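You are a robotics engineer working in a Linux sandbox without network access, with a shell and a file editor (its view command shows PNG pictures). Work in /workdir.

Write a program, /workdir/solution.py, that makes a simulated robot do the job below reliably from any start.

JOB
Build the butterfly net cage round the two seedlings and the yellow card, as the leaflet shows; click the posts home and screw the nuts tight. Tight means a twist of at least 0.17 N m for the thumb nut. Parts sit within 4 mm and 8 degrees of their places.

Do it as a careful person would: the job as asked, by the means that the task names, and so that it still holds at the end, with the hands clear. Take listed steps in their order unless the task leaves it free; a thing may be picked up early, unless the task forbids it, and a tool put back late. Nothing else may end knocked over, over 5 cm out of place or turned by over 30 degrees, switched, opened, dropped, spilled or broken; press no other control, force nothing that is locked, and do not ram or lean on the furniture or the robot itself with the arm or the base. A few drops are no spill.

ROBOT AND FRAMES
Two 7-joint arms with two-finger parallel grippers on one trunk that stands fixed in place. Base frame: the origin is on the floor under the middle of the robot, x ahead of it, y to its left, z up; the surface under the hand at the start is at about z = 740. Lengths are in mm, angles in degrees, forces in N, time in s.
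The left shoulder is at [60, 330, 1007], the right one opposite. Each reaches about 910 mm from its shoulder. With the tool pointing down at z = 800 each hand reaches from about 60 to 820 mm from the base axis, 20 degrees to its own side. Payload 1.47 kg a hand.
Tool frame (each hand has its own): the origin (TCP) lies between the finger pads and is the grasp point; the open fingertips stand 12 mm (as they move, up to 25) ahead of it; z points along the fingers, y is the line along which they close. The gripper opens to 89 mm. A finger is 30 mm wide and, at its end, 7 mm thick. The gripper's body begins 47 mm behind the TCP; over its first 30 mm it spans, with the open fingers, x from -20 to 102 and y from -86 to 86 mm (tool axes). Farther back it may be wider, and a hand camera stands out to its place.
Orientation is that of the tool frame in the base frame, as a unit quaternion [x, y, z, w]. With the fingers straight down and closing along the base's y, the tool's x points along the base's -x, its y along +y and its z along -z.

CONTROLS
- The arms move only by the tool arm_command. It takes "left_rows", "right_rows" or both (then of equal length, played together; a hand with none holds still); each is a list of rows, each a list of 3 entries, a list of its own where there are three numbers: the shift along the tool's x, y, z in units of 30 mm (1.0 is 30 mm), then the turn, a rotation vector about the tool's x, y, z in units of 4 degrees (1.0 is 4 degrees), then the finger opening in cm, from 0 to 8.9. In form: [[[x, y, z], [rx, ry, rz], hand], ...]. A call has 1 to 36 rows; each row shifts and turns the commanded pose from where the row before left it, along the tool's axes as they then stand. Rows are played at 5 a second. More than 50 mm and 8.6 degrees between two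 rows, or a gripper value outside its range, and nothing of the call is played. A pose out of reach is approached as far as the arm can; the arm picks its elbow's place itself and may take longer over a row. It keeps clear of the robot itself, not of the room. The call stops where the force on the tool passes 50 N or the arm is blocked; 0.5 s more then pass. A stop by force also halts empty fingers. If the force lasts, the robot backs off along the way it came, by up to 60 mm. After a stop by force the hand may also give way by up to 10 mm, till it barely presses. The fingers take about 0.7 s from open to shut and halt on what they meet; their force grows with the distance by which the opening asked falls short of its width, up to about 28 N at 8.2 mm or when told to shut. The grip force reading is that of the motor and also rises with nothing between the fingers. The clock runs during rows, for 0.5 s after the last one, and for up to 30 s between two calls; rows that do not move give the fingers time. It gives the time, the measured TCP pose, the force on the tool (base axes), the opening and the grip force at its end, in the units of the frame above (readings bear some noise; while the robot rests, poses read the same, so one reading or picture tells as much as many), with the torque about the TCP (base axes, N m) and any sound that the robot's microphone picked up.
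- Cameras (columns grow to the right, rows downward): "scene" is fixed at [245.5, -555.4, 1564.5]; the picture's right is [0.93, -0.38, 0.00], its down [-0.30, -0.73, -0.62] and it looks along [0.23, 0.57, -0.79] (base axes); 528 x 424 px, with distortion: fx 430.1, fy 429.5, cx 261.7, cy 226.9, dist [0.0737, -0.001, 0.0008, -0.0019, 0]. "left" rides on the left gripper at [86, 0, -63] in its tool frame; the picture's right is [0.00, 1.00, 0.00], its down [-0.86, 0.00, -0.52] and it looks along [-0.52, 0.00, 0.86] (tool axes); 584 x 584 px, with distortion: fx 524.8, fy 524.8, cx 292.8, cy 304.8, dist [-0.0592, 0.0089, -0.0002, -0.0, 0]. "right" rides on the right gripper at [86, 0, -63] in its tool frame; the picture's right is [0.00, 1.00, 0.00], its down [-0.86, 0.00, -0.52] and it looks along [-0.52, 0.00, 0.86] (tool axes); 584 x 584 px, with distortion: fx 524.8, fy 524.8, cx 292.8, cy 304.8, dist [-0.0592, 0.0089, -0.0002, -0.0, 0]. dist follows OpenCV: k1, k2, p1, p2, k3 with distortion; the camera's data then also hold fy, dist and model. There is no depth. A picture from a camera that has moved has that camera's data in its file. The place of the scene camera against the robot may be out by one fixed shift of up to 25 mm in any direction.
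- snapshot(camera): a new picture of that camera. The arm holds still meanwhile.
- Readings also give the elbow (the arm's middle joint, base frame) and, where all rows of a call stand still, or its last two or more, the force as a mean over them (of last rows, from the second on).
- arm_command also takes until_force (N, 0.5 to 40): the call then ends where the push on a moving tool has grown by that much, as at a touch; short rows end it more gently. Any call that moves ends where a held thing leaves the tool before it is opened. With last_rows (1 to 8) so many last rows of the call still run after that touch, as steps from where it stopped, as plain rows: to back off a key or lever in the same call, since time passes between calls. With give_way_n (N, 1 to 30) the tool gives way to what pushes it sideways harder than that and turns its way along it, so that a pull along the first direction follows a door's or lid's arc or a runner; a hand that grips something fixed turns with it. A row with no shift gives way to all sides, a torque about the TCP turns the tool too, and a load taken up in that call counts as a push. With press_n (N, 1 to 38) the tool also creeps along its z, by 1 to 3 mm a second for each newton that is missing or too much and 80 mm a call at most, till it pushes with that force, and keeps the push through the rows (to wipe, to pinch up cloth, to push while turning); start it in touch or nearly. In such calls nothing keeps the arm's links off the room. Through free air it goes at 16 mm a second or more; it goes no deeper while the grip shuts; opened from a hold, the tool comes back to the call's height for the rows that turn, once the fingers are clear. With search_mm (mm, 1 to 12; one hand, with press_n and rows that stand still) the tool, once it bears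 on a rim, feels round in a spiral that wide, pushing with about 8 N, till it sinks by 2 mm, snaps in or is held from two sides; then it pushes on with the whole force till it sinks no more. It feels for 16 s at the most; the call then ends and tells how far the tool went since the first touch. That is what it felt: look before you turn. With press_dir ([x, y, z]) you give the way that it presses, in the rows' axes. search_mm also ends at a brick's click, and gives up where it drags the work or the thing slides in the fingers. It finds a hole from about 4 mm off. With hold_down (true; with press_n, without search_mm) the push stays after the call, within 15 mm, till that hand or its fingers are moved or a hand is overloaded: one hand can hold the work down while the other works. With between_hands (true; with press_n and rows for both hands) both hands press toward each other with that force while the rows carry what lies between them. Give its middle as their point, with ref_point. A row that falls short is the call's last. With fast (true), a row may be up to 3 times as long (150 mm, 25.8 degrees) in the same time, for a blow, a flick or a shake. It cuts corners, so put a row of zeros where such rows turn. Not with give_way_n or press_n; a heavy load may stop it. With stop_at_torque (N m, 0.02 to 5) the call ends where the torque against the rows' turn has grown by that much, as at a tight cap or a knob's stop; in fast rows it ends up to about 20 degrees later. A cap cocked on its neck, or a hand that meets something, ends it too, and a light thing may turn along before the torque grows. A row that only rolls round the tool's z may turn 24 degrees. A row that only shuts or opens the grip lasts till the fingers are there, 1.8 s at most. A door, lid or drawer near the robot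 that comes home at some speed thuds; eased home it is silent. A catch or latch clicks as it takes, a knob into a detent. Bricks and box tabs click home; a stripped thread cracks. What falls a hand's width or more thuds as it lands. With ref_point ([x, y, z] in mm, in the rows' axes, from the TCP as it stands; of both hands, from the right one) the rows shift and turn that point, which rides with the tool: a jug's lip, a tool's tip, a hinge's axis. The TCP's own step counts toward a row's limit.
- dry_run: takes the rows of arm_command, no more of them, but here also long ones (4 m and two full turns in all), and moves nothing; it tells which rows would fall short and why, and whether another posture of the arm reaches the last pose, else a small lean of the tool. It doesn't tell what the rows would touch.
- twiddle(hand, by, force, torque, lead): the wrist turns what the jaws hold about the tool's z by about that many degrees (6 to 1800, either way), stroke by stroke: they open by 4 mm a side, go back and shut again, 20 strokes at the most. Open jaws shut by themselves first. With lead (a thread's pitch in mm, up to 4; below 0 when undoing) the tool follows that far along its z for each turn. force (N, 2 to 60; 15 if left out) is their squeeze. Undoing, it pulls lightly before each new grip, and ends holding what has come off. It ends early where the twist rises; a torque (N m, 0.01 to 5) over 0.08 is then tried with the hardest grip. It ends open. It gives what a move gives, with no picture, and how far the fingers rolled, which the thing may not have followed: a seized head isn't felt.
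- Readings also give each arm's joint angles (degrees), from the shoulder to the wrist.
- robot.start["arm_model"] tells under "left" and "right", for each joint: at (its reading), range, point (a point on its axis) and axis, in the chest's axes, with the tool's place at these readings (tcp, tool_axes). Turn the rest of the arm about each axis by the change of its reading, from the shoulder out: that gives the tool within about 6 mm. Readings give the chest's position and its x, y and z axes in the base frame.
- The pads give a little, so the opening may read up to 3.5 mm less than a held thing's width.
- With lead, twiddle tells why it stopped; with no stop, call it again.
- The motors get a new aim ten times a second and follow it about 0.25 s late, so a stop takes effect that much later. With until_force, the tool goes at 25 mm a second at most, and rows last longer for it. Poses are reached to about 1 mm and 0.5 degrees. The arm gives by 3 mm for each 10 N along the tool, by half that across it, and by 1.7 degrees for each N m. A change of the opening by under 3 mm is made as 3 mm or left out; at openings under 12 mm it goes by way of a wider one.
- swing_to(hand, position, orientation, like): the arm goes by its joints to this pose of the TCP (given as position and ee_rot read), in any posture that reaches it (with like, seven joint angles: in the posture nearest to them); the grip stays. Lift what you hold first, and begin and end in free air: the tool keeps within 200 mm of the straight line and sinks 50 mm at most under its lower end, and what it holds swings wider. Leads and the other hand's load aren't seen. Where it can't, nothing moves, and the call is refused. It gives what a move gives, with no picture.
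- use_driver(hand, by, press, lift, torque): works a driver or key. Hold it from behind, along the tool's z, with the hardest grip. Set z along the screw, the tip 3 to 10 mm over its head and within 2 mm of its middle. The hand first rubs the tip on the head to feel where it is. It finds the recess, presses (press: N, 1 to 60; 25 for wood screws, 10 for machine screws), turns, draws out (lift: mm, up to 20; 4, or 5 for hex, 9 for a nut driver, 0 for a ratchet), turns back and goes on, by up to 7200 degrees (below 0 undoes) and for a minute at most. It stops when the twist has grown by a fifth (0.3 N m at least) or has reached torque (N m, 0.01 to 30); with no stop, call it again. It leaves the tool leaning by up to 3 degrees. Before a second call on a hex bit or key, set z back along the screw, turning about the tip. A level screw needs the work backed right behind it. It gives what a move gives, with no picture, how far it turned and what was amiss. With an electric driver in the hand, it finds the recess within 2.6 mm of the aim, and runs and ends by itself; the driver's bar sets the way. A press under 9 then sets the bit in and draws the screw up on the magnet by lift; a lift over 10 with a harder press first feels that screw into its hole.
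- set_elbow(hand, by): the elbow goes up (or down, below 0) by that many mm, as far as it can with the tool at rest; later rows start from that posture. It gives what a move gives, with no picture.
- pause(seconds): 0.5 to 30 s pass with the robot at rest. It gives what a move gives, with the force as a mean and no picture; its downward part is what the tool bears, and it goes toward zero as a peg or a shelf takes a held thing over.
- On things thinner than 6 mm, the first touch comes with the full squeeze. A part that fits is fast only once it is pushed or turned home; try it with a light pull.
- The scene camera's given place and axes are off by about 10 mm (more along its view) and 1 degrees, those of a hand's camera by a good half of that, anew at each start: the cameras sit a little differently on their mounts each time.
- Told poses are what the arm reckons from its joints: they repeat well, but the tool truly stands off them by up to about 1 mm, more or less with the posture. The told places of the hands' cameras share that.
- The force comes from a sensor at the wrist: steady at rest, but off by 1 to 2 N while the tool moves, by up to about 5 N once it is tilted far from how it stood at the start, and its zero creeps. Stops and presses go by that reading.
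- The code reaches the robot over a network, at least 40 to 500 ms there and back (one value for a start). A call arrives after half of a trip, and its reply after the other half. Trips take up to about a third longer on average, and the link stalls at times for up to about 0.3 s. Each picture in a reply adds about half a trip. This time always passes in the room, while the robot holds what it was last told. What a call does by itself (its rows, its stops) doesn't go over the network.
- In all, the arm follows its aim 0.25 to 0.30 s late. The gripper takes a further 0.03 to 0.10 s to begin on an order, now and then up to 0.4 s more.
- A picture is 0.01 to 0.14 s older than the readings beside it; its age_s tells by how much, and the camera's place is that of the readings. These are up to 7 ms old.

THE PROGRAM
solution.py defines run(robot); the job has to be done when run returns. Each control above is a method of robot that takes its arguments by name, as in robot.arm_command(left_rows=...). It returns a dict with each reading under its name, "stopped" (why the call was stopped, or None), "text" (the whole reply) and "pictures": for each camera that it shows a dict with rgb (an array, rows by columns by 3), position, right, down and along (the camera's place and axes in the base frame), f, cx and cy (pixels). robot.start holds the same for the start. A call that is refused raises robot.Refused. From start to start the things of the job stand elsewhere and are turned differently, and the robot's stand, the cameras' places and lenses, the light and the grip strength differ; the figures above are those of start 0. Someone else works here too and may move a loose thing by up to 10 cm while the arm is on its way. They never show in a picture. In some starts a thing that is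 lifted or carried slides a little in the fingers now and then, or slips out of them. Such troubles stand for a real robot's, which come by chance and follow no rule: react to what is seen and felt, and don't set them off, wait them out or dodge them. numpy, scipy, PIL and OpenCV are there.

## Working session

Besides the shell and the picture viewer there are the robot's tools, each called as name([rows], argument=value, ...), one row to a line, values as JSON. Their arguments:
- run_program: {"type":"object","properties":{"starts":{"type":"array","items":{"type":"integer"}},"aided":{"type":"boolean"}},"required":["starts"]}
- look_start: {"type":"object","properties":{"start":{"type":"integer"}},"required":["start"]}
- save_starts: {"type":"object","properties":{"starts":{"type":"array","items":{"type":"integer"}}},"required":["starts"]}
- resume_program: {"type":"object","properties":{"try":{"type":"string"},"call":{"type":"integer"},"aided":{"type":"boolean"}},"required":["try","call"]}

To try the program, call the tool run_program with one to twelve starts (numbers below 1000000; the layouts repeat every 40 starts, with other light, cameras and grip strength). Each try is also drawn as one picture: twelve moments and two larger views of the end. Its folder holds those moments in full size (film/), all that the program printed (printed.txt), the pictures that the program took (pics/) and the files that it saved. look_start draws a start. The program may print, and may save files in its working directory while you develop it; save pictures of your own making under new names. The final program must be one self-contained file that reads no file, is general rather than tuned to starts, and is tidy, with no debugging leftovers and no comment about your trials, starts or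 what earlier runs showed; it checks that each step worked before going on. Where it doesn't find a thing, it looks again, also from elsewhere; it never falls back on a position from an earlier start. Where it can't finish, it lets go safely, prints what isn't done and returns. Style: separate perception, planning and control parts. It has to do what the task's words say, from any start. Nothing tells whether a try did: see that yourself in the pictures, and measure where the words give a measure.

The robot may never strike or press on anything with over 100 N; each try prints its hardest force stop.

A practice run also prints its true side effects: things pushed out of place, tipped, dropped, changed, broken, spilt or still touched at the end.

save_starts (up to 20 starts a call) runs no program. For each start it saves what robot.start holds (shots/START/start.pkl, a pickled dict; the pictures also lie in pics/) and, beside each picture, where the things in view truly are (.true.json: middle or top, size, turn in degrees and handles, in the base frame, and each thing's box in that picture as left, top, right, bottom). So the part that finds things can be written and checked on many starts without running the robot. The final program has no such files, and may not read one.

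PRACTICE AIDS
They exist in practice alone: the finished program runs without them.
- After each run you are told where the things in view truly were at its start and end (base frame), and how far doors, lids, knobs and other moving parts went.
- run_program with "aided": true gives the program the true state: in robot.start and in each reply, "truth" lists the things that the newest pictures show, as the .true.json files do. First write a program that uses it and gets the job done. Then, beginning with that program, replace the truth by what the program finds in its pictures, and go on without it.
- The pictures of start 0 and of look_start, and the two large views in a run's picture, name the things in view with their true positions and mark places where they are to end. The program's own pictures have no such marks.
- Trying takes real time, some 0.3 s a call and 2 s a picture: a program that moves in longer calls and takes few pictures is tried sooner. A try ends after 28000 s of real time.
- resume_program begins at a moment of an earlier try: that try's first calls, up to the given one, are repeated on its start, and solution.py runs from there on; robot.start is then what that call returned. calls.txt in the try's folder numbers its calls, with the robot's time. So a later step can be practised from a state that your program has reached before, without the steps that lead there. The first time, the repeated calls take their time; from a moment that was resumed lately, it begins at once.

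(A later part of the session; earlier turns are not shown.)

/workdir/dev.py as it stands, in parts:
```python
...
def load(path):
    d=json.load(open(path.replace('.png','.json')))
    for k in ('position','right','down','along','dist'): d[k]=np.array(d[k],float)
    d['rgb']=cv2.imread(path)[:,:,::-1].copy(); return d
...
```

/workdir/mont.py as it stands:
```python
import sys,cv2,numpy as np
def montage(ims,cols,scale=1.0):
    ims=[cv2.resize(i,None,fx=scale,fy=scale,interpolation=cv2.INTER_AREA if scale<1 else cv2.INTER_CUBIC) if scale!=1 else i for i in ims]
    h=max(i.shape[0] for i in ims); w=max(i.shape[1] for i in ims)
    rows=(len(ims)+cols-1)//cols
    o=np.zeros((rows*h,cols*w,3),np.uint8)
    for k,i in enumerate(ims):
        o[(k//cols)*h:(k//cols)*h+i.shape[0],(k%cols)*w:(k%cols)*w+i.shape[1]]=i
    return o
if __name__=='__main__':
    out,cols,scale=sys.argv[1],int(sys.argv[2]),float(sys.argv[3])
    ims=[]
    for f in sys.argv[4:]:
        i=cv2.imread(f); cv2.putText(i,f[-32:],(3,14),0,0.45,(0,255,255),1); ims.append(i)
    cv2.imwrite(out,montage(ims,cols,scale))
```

run_program(starts=[2,7,14,16,21,22], aided=true)

```text
start 2: the program ran to its end; ended at 216 s after 157 calls; force stops 0; side effects: none; picture: runs/016_start2/film.png
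truly, at the start (base frame, mm): yellow pest card middle [539.0, -385.0, 789.0], turned -90.0 degrees; cauliflower seedling middle [489.0, 170.0, 794.0], turned -90.0 degrees; cauliflower seedling middle [436.0, -39.0, 794.0], turned -97.0 degrees; long net panel middle [679.0, -290.0, 799.0], turned -90.0 degrees; long net panel middle [624.0, -290.0, 799.0], turned -90.0 degrees; short net panel middle [569.0, -255.0, 799.0], turned -90.0 degrees; short net panel middle [514.0, -255.0, 799.0], turned -90.0 degrees; net roof middle [629.0, 255.0, 771.0], turned -90.0 degrees; corner post middle [429.0, -190.0, 814.0], turned -90.0 degrees; corner post middle [429.0, -255.0, 814.0], turned -90.0 degrees; corner post middle [429.0, -320.0, 814.0], turned -90.0 degrees; corner post middle [429.0, -385.0, 814.0], turned -90.0 degrees; thumb nut middle [429.0, 404.0, 757.0], turned -87.0 degrees; thumb nut middle [479.0, 323.0, 757.0], turned 12.0 degrees; thumb nut middle [465.0, 260.0, 757.0], turned 131.0 degrees; thumb nut middle [485.0, 425.0, 752.0], turned -180.0 degrees
truly, at the end (base frame, mm): yellow pest card middle [539.0, -385.0, 789.0], turned -90.0 degrees; cauliflower seedling middle [489.0, 170.0, 794.0], turned -90.0 degrees; cauliflower seedling middle [436.0, -39.0, 794.0], turned -97.0 degrees; short net panel middle [569.0, -255.0, 799.0], turned -90.0 degrees; short net panel middle [514.0, -255.0, 799.0], turned -90.0 degrees; net roof middle [629.0, 256.0, 771.0], turned -90.0 degrees; corner post middle [430.0, -189.0, 814.0], turned -90.0 degrees; corner post middle [429.0, -255.0, 814.0], turned -90.0 degrees; corner post middle [430.0, -320.0, 814.0], turned -90.0 degrees; corner post middle [429.0, -385.0, 814.0], turned -90.0 degrees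; thumb nut middle [430.0, 404.0, 757.0], turned -87.0 degrees; thumb nut middle [480.0, 323.0, 757.0], turned 12.0 degrees; thumb nut middle [465.0, 260.0, 757.0], turned 131.0 degrees; thumb nut middle [485.0, 425.0, 752.0], turned -180.0 degrees; cage base middle [564.0, -20.0, 759.0], turned -90.0 degrees; cage board middle [544.0, -20.0, 756.0], turned -90.0 degrees
[18.8, -6.6, 9.5, 118.9, 1.1, 67.6, -0.7] [40.7, -29.2, -20.4, 124.3, -9.8, 83.6, -16.7]
done 215.6

start 7: the program ran to its end; ended at 194 s after 153 calls; force stops 1, the hardest at 50 N; side effects: none; picture: runs/016_start7/film.png
truly, at the start (base frame, mm): yellow pest card middle [489.0, -435.0, 789.0], turned -90.0 degrees; cauliflower seedling middle [439.0, 120.0, 794.0], turned -90.0 degrees; cauliflower seedling middle [398.0, 189.0, 794.0], turned -172.0 degrees; long net panel middle [629.0, -340.0, 799.0], turned -90.0 degrees; long net panel middle [574.0, -340.0, 799.0], turned -90.0 degrees; short net panel middle [519.0, -305.0, 799.0], turned -90.0 degrees; short net panel middle [464.0, -305.0, 799.0], turned -90.0 degrees; net roof middle [579.0, 205.0, 771.0], turned -90.0 degrees; corner post middle [379.0, -240.0, 814.0], turned -90.0 degrees; corner post middle [379.0, -305.0, 814.0], turned -90.0 degrees; corner post middle [379.0, -370.0, 814.0], turned -90.0 degrees; corner post middle [379.0, -435.0, 814.0], turned -90.0 degrees; thumb nut middle [374.0, 131.0, 757.0], turned 69.0 degrees; thumb nut middle [325.0, 48.0, 757.0], turned -166.0 degrees; thumb nut middle [308.0, 180.0, 750.0], turned -19.0 degrees; thumb nut middle [360.0, -34.0, 757.0], turned 154.0 degrees
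truly, at the end (base frame, mm): yellow pest card middle [489.0, -435.0, 789.0], turned -90.0 degrees; cauliflower seedling middle [442.0, 119.0, 794.0], turned -90.0 degrees; cauliflower seedling middle [398.0, 189.0, 794.0], turned -172.0 degrees; long net panel middle [629.0, -340.0, 799.0], turned -90.0 degrees; long net panel middle [574.0, -340.0, 799.0], turned -90.0 degrees; short net panel middle [519.0, -305.0, 799.0], turned -90.0 degrees; short net panel middle [464.0, -305.0, 799.0], turned -90.0 degrees; net roof middle [582.0, 206.0, 771.0], turned -90.0 degrees; corner post middle [379.0, -240.0, 814.0], turned -90.0 degrees; corner post middle [379.0, -305.0, 814.0], turned -90.0 degrees; corner post middle [379.0, -370.0, 814.0], turned -90.0 degrees; corner post middle [379.0, -435.0, 814.0], turned -90.0 degrees; thumb nut middle [374.0, 131.0, 757.0], turned 69.0 degrees; thumb nut middle [325.0, 48.0, 757.0], turned -165.0 degrees; thumb nut middle [308.0, 180.0, 750.0], turned -19.0 degrees; thumb nut middle [360.0, -34.0, 757.0], turned 154.0 degrees
[43.5, 2.7, 4.6, 96.2, -0.1, 81.1, 0.0] [-48.7, -12.5, 26.2, 119.2, 5.8, 72.0, 4.4]
SLIDE post 2 [1.5 0.1 1.7] ([378.0, -370.0, 814.0], -90.0, 1) ([379.0, -370.0, 965.0], -90.0, 1) None w 22.1 22.1 t 86.3
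STOP l [373.7 130.7 799.3] F [0.1, 0.3, 0.5] M [-0.04, 0.01, 0.0] w 44.8 0.1 t 165.7 stops so far: 1, the hardest at 50 N | stopped in row 4 (left hand): the force on the tool passed its limit at 50 N (the readings are from after the stop); the commanded pose is now the measured one
SLIDE nut 0 [  -0.5   -0.7 -150.2] ([374.0, 131.0, 757.0], 69.0, 0) ([374.0, 131.0, 757.0], 69.0, 0) None w 0.0 0.0 t 169.7
done 194.1

start 14: the program ran to its end; ended at 186 s after 157 calls; force stops 0; side effects: none; picture: runs/016_start14/film.png
truly, at the start (base frame, mm): yellow pest card middle [489.0, -285.0, 789.0], turned -90.0 degrees; cauliflower seedling middle [452.0, 250.0, 794.0], turned -135.0 degrees; cauliflower seedling middle [337.0, 96.0, 794.0], turned -131.0 degrees; long net panel middle [629.0, -190.0, 799.0], turned -90.0 degrees; long net panel middle [574.0, -190.0, 799.0], turned -90.0 degrees; short net panel middle [519.0, -155.0, 799.0], turned -90.0 degrees; short net panel middle [464.0, -155.0, 799.0], turned -90.0 degrees; net roof middle [579.0, 355.0, 771.0], turned -90.0 degrees; corner post middle [379.0, -90.0, 814.0], turned -90.0 degrees; corner post middle [379.0, -155.0, 814.0], turned -90.0 degrees; corner post middle [379.0, -220.0, 814.0], turned -90.0 degrees; corner post middle [379.0, -285.0, 814.0], turned -90.0 degrees; thumb nut middle [342.0, 508.0, 757.0], turned 32.0 degrees; thumb nut middle [465.0, 368.0, 757.0], turned 75.0 degrees; thumb nut middle [338.0, 251.0, 757.0], turned 26.0 degrees; thumb nut middle [454.0, 444.0, 757.0], turned -45.0 degrees
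truly, at the end (base frame, mm): yellow pest card middle [490.0, -284.0, 789.0], turned -90.0 degrees; cauliflower seedling middle [451.0, 250.0, 794.0], turned -135.0 degrees; cauliflower seedling middle [337.0, 96.0, 794.0], turned -131.0 degrees; long net panel middle [629.0, -190.0, 799.0], turned -90.0 degrees; long net panel middle [574.0, -189.0, 799.0], turned -90.0 degrees; short net panel middle [519.0, -155.0, 799.0], turned -90.0 degrees; short net panel middle [464.0, -154.0, 799.0], turned -90.0 degrees; net roof middle [580.0, 355.0, 771.0], turned -90.0 degrees; corner post middle [379.0, -89.0, 814.0], turned -90.0 degrees; corner post middle [379.0, -155.0, 814.0], turned -90.0 degrees; corner post middle [379.0, -220.0, 814.0], turned -90.0 degrees; corner post middle [379.0, -285.0, 814.0], turned -90.0 degrees; thumb nut middle [342.0, 507.0, 757.0], turned 31.0 degrees; thumb nut middle [465.0, 368.0, 757.0], turned 74.0 degrees; thumb nut middle [338.0, 251.0, 757.0], turned 26.0 degrees; thumb nut middle [454.0, 444.0, 757.0], turned -45.0 degrees
[37.4, -18.3, -22.5, 116.1, -7.0, 80.9, -9.3] [53.9, -18.9, -27.0, 117.9, -8.6, 79.3, -10.8]
   resync [ 2.5 -0.4  0.8] [-0.1 -0.2  0. ]
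done 186.4

start 16: the program ran to its end; ended at 211 s after 152 calls; force stops 0; side effects: none; picture: runs/016_start16/film.png
truly, at the start (base frame, mm): yellow pest card middle [489.0, -335.0, 789.0], turned -90.0 degrees; cauliflower seedling middle [444.0, 190.0, 794.0], turned 171.0 degrees; cauliflower seedling middle [360.0, 22.0, 794.0], turned -48.0 degrees; long net panel middle [629.0, -240.0, 799.0], turned -90.0 degrees; long net panel middle [574.0, -240.0, 799.0], turned -90.0 degrees; short net panel middle [519.0, -205.0, 799.0], turned -90.0 degrees; short net panel middle [464.0, -205.0, 799.0], turned -90.0 degrees; net roof middle [579.0, 305.0, 771.0], turned -90.0 degrees; corner post middle [379.0, -140.0, 814.0], turned -90.0 degrees; corner post middle [379.0, -205.0, 814.0], turned -90.0 degrees; corner post middle [379.0, -270.0, 814.0], turned -90.0 degrees; corner post middle [379.0, -335.0, 814.0], turned -90.0 degrees; thumb nut middle [370.0, -55.0, 757.0], turned -177.0 degrees; thumb nut middle [470.0, 423.0, 757.0], turned -79.0 degrees; thumb nut middle [306.0, 280.0, 752.0], turned -91.0 degrees; thumb nut middle [412.0, 372.0, 757.0], turned 12.0 degrees
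truly, at the end (base frame, mm): yellow pest card middle [489.0, -334.0, 789.0], turned -90.0 degrees; cauliflower seedling middle [443.0, 190.0, 794.0], turned 171.0 degrees; cauliflower seedling middle [360.0, 22.0, 794.0], turned -48.0 degrees; long net panel middle [629.0, -240.0, 799.0], turned -90.0 degrees; long net panel middle [574.0, -239.0, 800.0], turned -90.0 degrees; short net panel middle [519.0, -205.0, 799.0], turned -90.0 degrees; net roof middle [579.0, 305.0, 771.0], turned -90.0 degrees; corner post middle [379.0, -335.0, 814.0], turned -90.0 degrees; thumb nut middle [370.0, -55.0, 757.0], turned -177.0 degrees; thumb nut middle [471.0, 423.0, 757.0], turned -79.0 degrees; thumb nut middle [306.0, 280.0, 752.0], turned -91.0 degrees; thumb nut middle [412.0, 372.0, 757.0], turned 12.0 degrees
[26.5, -12.0, 11.0, 112.0, 2.2, 80.1, -2.3] [33.6, -19.2, -31.2, 124.0, -10.2, 72.9, -15.3]
   resync [-1.8 -0.8 -1.8] [ 0.1  0.1 -0.2]
SLIDE nut 0 [   6.    -9.  -131.6] ([370.0, -55.0, 757.0], -177.0, 0) ([370.0, -55.0, 757.0], -177.0, 0) None w 0.0 0.0 t 183.2
done 211.3

start 21: the program ran to its end; ended at 177 s after 157 calls; force stops 0; side effects: none; picture: runs/016_start21/film.png
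truly, at the start (base frame, mm): yellow pest card middle [489.0, -285.0, 789.0], turned -90.0 degrees; cauliflower seedling middle [432.0, 239.0, 794.0], turned -75.0 degrees; cauliflower seedling middle [451.0, 384.0, 794.0], turned 17.0 degrees; long net panel middle [629.0, -190.0, 799.0], turned -90.0 degrees; long net panel middle [574.0, -190.0, 799.0], turned -90.0 degrees; short net panel middle [519.0, -155.0, 799.0], turned -90.0 degrees; short net panel middle [464.0, -155.0, 799.0], turned -90.0 degrees; net roof middle [579.0, 355.0, 771.0], turned -90.0 degrees; corner post middle [379.0, -90.0, 814.0], turned -90.0 degrees; corner post middle [379.0, -155.0, 814.0], turned -90.0 degrees; corner post middle [379.0, -220.0, 814.0], turned -90.0 degrees; corner post middle [379.0, -285.0, 814.0], turned -90.0 degrees; thumb nut middle [321.0, 340.0, 757.0], turned 109.0 degrees; thumb nut middle [469.0, 487.0, 757.0], turned 127.0 degrees; thumb nut middle [323.0, 209.0, 757.0], turned -150.0 degrees; thumb nut middle [397.0, 304.0, 757.0], turned 62.0 degrees
truly, at the end (base frame, mm): yellow pest card middle [489.0, -285.0, 789.0], turned -90.0 degrees; cauliflower seedling middle [431.0, 238.0, 794.0], turned -75.0 degrees; cauliflower seedling middle [451.0, 384.0, 794.0], turned 17.0 degrees; long net panel middle [629.0, -190.0, 799.0], turned -90.0 degrees; long net panel middle [574.0, -190.0, 799.0], turned -90.0 degrees; short net panel middle [519.0, -155.0, 799.0], turned -90.0 degrees; short net panel middle [464.0, -155.0, 799.0], turned -90.0 degrees; net roof middle [578.0, 355.0, 771.0], turned -90.0 degrees; corner post middle [380.0, -89.0, 814.0], turned -90.0 degrees; corner post middle [379.0, -155.0, 814.0], turned -90.0 degrees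; corner post middle [379.0, -221.0, 814.0], turned -90.0 degrees; corner post middle [379.0, -285.0, 814.0], turned -90.0 degrees; thumb nut middle [321.0, 340.0, 757.0], turned 111.0 degrees; thumb nut middle [467.0, 488.0, 757.0], turned 125.0 degrees; thumb nut middle [323.0, 209.0, 757.0], turned -150.0 degrees; thumb nut middle [397.0, 304.0, 757.0], turned 62.0 degrees
[37.7, -18.8, -2.7, 117.6, -0.9, 81.1, -6.4] [33.2, -27.6, -3.3, 121.9, -1.5, 85.7, -11.9]
done 177.3

start 22: the program ran to its end; ended at 240 s after 157 calls; force stops 0; side effects: none; picture: runs/016_start22/film.png
truly, at the start (base frame, mm): yellow pest card middle [489.0, -435.0, 789.0], turned -90.0 degrees; cauliflower seedling middle [446.0, 107.0, 794.0], turned 78.0 degrees; cauliflower seedling middle [353.0, -87.0, 794.0], turned -12.0 degrees; long net panel middle [629.0, -340.0, 799.0], turned -90.0 degrees; long net panel middle [574.0, -340.0, 799.0], turned -90.0 degrees; short net panel middle [519.0, -305.0, 799.0], turned -90.0 degrees; short net panel middle [464.0, -305.0, 799.0], turned -90.0 degrees; net roof middle [579.0, 205.0, 771.0], turned -90.0 degrees; corner post middle [379.0, -240.0, 814.0], turned -90.0 degrees; corner post middle [379.0, -305.0, 814.0], turned -90.0 degrees; corner post middle [379.0, -370.0, 814.0], turned -90.0 degrees; corner post middle [379.0, -435.0, 814.0], turned -90.0 degrees; thumb nut middle [408.0, 216.0, 757.0], turned -156.0 degrees; thumb nut middle [359.0, 283.0, 757.0], turned 71.0 degrees; thumb nut middle [381.0, 38.0, 757.0], turned 156.0 degrees; thumb nut middle [331.0, 331.0, 757.0], turned -170.0 degrees
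truly, at the end (base frame, mm): yellow pest card middle [489.0, -435.0, 789.0], turned -90.0 degrees; cauliflower seedling middle [448.0, 106.0, 794.0], turned 78.0 degrees; cauliflower seedling middle [353.0, -87.0, 794.0], turned -12.0 degrees; long net panel middle [629.0, -340.0, 799.0], turned -90.0 degrees; long net panel middle [574.0, -340.0, 799.0], turned -90.0 degrees; short net panel middle [519.0, -305.0, 799.0], turned -90.0 degrees; short net panel middle [464.0, -304.0, 799.0], turned -90.0 degrees; net roof middle [579.0, 206.0, 771.0], turned -90.0 degrees; corner post middle [379.0, -240.0, 814.0], turned -90.0 degrees; corner post middle [379.0, -305.0, 814.0], turned -90.0 degrees; corner post middle [380.0, -370.0, 814.0], turned -90.0 degrees; corner post middle [379.0, -435.0, 814.0], turned -90.0 degrees; thumb nut middle [408.0, 216.0, 757.0], turned -157.0 degrees; thumb nut middle [359.0, 283.0, 757.0], turned 70.0 degrees; thumb nut middle [381.0, 38.0, 757.0], turned 156.0 degrees; thumb nut middle [331.0, 331.0, 757.0], turned -170.0 degrees
[11.4, 5.2, 17.5, 105.6, -1.4, 69.5, -0.7] [29.1, -24.2, -22.3, 127.2, -9.2, 75.7, -15.8]
done 239.5
```

```bash
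cd /workdir; ls runs/016_start2/pics | head -12; cat runs/016_start2/calls.txt | head -8 | cut -c1-200; mkdir -p src; cat > src/a_head.py <<'EOF'
"""Build the butterfly net cage round the two seedlings and the yellow card.

The file has six parts: geometry, the kit (shapes and seats), perception (hand cameras),
planning (grasps and paths), control (arms) and the job (the leaflet's steps).
Lengths are in mm, angles in degrees, forces in N. A pose is a 4 x 4 matrix.
"""
import itertools
from dataclasses import dataclass, field
from functools import lru_cache

import cv2
import numpy as np
from scipy import ndimage
from scipy.spatial.transform import Rotation


# ======================================================================================
# Geometry
# ======================================================================================

UP = np.array([0.0, 0.0, 1.0])
TOOL_DOWN = np.diag([-1.0, 1.0, -1.0, 1.0])


def shift(x=0.0, y=0.0, z=0.0):
    pose = np.eye(4)
    pose[:3, 3] = x, y, z
    return pose


def turn(x=0.0, y=0.0, z=0.0):
    """The pose of a turn about the origin, given as a rotation vector."""
    pose = np.eye(4)
    pose[:3, :3] = cv2.Rodrigues(np.radians(np.array([x, y, z], float)))[0]
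    return pose


def inverse(pose):
    result = np.eye(4)
    result[:3, :3] = pose[:3, :3].T
    result[:3, 3] = -pose[:3, :3].T @ pose[:3, 3]
    return result


def apply(pose, points):
    return np.asarray(points, float) @ pose[:3, :3].T + pose[:3, 3]


def place_of(pose):
    return pose[:3, 3]


def turn_of(pose):
    """The rotation vector of a pose."""
    return np.degrees(Rotation.from_matrix(pose[:3, :3]).as_rotvec())


def turned_about(point, rotation, pose):
    """The pose after a turn (rotation vector) about a point."""
    return shift(*point) @ turn(*rotation) @ shift(*-np.asarray(point, float)) @ pose


def heading(vector):
    return np.degrees(np.arctan2(vector[1], vector[0]))


def angle_between(first, second):
    return np.degrees(np.arctan2(np.linalg.norm(np.cross(first, second)), np.dot(first, second)))


def tilt_of(pose):
    return angle_between(pose[:3, 2], UP)


def wrapped(angle, period=360.0):
    return (angle + period / 2) % period - period / 2


def unit(vectors):
    return vectors / np.maximum(np.linalg.norm(vectors, axis=-1, keepdims=True), 1e-9)


def distance(first, second):
    """How far apart the origins of two poses are."""
    return float(np.linalg.norm(place_of(first) - place_of(second)))


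def swing_between(first, second):
    """The rotation vector of the shortest turn from one direction to another."""
    return unit(np.cross(first, second)) * angle_between(first, second)


def attitude(yaw, lean=0.0):
    """A tool pointing down. At yaw 180 its camera is on the +x side; a lean below 0 raises it."""
    return turn(z=yaw) @ turn(y=-lean) @ TOOL_DOWN


def yaw_and_swing(tool):
    """Split a tool's orientation into a yaw about the vertical and a swing away from it."""
    swing = swing_between(-UP, tool[:3, 2])
    return heading((turn(*-swing) @ tool @ TOOL_DOWN)[:3, 0]), swing
EOF
cat > src/dev_collect.py <<'EOF'
import json,pickle
SH={'left':np.array([60.,330,1007.3]),'right':np.array([60.,-330,1007.3])}
def W(n,T):
    z=T[:3,2]; F=T[:3,3]-247*z-SH[n]; a=F@z; return np.hypot(a,np.sqrt(F@F-a*a)-76)
class A:
    def __init__(s,g,n): s.g=g; s.n=n; s.o=89
    @property
    def pose(s):
        T=np.eye(4); T[:3,:3]=Rotation.from_quat(s.g.last[s.n+'_ee_rot']).as_matrix(); T[:3,3]=s.g.last[s.n+'_position']; return T
    def wound(s,T):
        y,sw=yaw_and_swing(T); az=heading(T[:3,3]-SH[s.n]); return az+(y-az)%360,sw
    def go(s,T,o=None):
        if o is not None: s.o=o
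        P=s.pose; y0,s0=s.wound(P); y1,s1=s.wound(T)
        n=int(max(1,np.ceil(distance(P,T)/45),np.ceil(np.hypot(y1-y0,np.linalg.norm(s1-s0))/7.5)))
        rows=[];at=P
        for i in range(1,n+1):
            t=i/n; Q=shift(*(P[:3,3]*(1-t)+T[:3,3]*t))@turn(*(s0+(s1-s0)*t))@attitude(y0+(y1-y0)*t)
            d=inverse(at)@Q; at=Q; rows.append([list(d[:3,3]/30),list(turn_of(d)/4),s.o/10])
        rows+=[[[0,0,0],[0,0,0],s.o/10]]*2
        for i in range(0,len(rows),36):
            r=s.g.r.arm_command(**{s.n+'_rows':rows[i:i+36]}); s.g.last={**s.g.last,**r}
            if r['stopped'] or 'out of reach' in r['text']: print('STOP',s.n,T[:3,3],r['text'][-200:])
    def snap(s,tag):
        r=s.g.r.snapshot(camera=s.n); p=dict(r['pictures'][s.n]); 
        s.g.data.append(dict(tag=tag,hand=s.n,pic=p,tool=s.pose,opening=s.g.last[s.n+'_grip_width'],truth=r.get('truth')))
        t=r['truth']; t=t['things'] if isinstance(t,dict) else t
        for x in t: s.g.seen[(x['name'],tuple(x['centre']))]=x
    def look(s,target,dist,tag,lean=-31,rel=0,o=None):
        R=attitude(heading(np.array(target)-SH[s.n])+180+rel,lean)
        T=shift(*(np.array(target)-apply(R,[-.5155*dist+86,0,.8569*dist-63])))@R
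        if W(s.n,T)>640: return
        s.go(T,o); s.snap(tag)
class G: pass
def run(robot):
    g=G(); g.r=robot; g.last=robot.start; g.data=[]; g.seen={}
    L,R=A(g,'left'),A(g,'right')
    t=robot.start['truth']; t=t['things'] if isinstance(t,dict) else t
    c=np.array([x for x in t if 'card' in x['name']][0]['centre'])+[25,365,0]; c[2]=768
    rows={h.n+'_rows':[[[0,0,0],[0,0,g.last[h.n+'_joint angles'][6]/40*(1 if h is L else -1)],8.9]]*10+[[[0,0,0],[0,0,0],8.9]]*2 for h in (L,R)}
    g.last={**g.last,**robot.arm_command(**rows)}
    park={L:shift(330,480,1150)@attitude(200),R:shift(330,-430,1150)@attitude(160)}
    L.go(park[L])
    for h in (R,L):
        s=1 if h is L else -1
        h.look([540,30+s*100,750],560,'overview')
        for y in ((-330,-150) if h is R else (450,290,130)): h.look(c+[-45,y,-18],480,'survey')
        h.look(c,430,'cal'); h.look(c,280,'cal',o=45); h.look(c+[0,0,0],280,'cal',lean=-15,rel=-35*s,o=0); h.o=89
        if c[0]<520:
            for rel,lean in ((-100,-31),(100,-31),(-110,0),(0,0),(110,0),(0,-55)): h.look(c,300,'xcal',lean=lean,rel=rel,o=(25 if lean==0 else 65))
            h.o=89
        if h is L:
            odd=[x for x in g.seen.values() if ('nut' in x['name'] or 'seedling' in x['name'])]
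            odd=sorted(odd,key=lambda x:-x['tilt']); odd=odd[:max(2,sum(x['tilt']>0 for x in odd))]
            for x in odd:
                p=np.array(x['centre'],float)
                h.look(p,290,'close'); h.look(p,300,'close',lean=0,rel=-60); h.look(p,300,'close',lean=0,rel=60)
        h.go(park[h])
    pickle.dump(dict(views=g.data,things=list(g.seen.values()),base=c),open('data.pkl','wb'))
    print(len(g.data),g.last['t'])
EOF
cat src/a_head.py src/dev_collect.py > solution.py
```

```text
000_left.json
000_left.png
000_right.json
000_right.png
000_scene.json
000_scene.png
005_right.json
005_right.png
007_right.json
007_right.png
011_right.json
011_right.png
1 3.1 s arm_command
2 5.7 s arm_command
3 8.1 s arm_command
4 8.3 s snapshot
5 10.0 s arm_command
6 10.3 s snapshot
7 12.0 s arm_command
8 14.1 s arm_command
```

run_program(starts=[69], aided=true)

```text
start 69: the program ran to its end; ended at 135 s after 66 calls; force stops 0; side effects: none; picture: runs/017_start69/film.png
truly, at the start (base frame, mm): yellow pest card middle [489.0, -385.0, 789.0], turned -90.0 degrees; cauliflower seedling middle [439.0, 170.0, 794.0], turned -90.0 degrees; cauliflower seedling middle [335.0, 465.0, 764.0], turned -3.0 degrees; long net panel middle [629.0, -290.0, 799.0], turned -90.0 degrees; long net panel middle [574.0, -290.0, 799.0], turned -90.0 degrees; short net panel middle [519.0, -255.0, 799.0], turned -90.0 degrees; short net panel middle [464.0, -255.0, 799.0], turned -90.0 degrees; net roof middle [579.0, 255.0, 771.0], turned -90.0 degrees; corner post middle [379.0, -190.0, 814.0], turned -90.0 degrees; corner post middle [379.0, -255.0, 814.0], turned -90.0 degrees; corner post middle [379.0, -320.0, 814.0], turned -90.0 degrees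; corner post middle [379.0, -385.0, 814.0], turned -90.0 degrees; thumb nut middle [322.0, 171.0, 757.0], turned -80.0 degrees; thumb nut middle [333.0, 49.0, 757.0], turned 94.0 degrees; thumb nut middle [461.0, 382.0, 757.0], turned 55.0 degrees; thumb nut middle [332.0, 296.0, 757.0], turned -107.0 degrees
truly, at the end (base frame, mm): cauliflower seedling middle [439.0, 170.0, 794.0], turned -90.0 degrees; cauliflower seedling middle [335.0, 465.0, 764.0], turned -3.0 degrees; long net panel middle [629.0, -290.0, 799.0], turned -90.0 degrees; short net panel middle [464.0, -255.0, 799.0], turned -90.0 degrees; net roof middle [579.0, 255.0, 771.0], turned -90.0 degrees; corner post middle [379.0, -190.0, 814.0], turned -90.0 degrees; corner post middle [379.0, -255.0, 814.0], turned -90.0 degrees; corner post middle [379.0, -320.0, 814.0], turned -90.0 degrees; corner post middle [379.0, -385.0, 814.0], turned -90.0 degrees; thumb nut middle [322.0, 171.0, 757.0], turned -80.0 degrees; thumb nut middle [333.0, 49.0, 757.0], turned 94.0 degrees; thumb nut middle [461.0, 382.0, 757.0], turned 55.0 degrees; thumb nut middle [332.0, 296.0, 757.0], turned -107.0 degrees
31 135.1
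```

```bash
cd /workdir; cat > dm.py <<'EOF'
import sys,pickle,cv2,numpy as np
from mont import montage
d=pickle.load(open(sys.argv[1]+'/data.pkl','rb')); ims=[]
sel=[int(a) for a in sys.argv[4:]] or range(len(d['views']))
for i in sel:
    v=d['views'][i]; im=v['pic']['rgb'][:,:,::-1].copy(); cv2.putText(im,'%d %s %s'%(i,v['hand'][0],v['tag']),(5,30),0,1,(0,255,255),2); ims.append(im)
cv2.imwrite('v/m.png',montage(ims,int(sys.argv[2]),float(sys.argv[3])))
print({k:v for k,v in d['views'][0]['pic'].items() if k!='rgb'})
EOF
python3 dm.py runs/017_start69 7 0.45
```

```text
{'position': array([ 540.2,  -69.6, 1310.4]), 'right': array([ 4.789e-01, -8.779e-01, -5.000e-04]), 'down': array([-8.779e-01, -4.789e-01,  6.000e-04]), 'along': array([-8.e-04,  2.e-04, -1.e+00]), 'f': 524.8, 'cx': 292.8, 'cy': 304.8, 'fy': 524.8, 'dist': array([-0.0592,  0.0089, -0.0002, -0.    ,  0.    ]), 'model': 'radial', 'age_s': 0.023}
```

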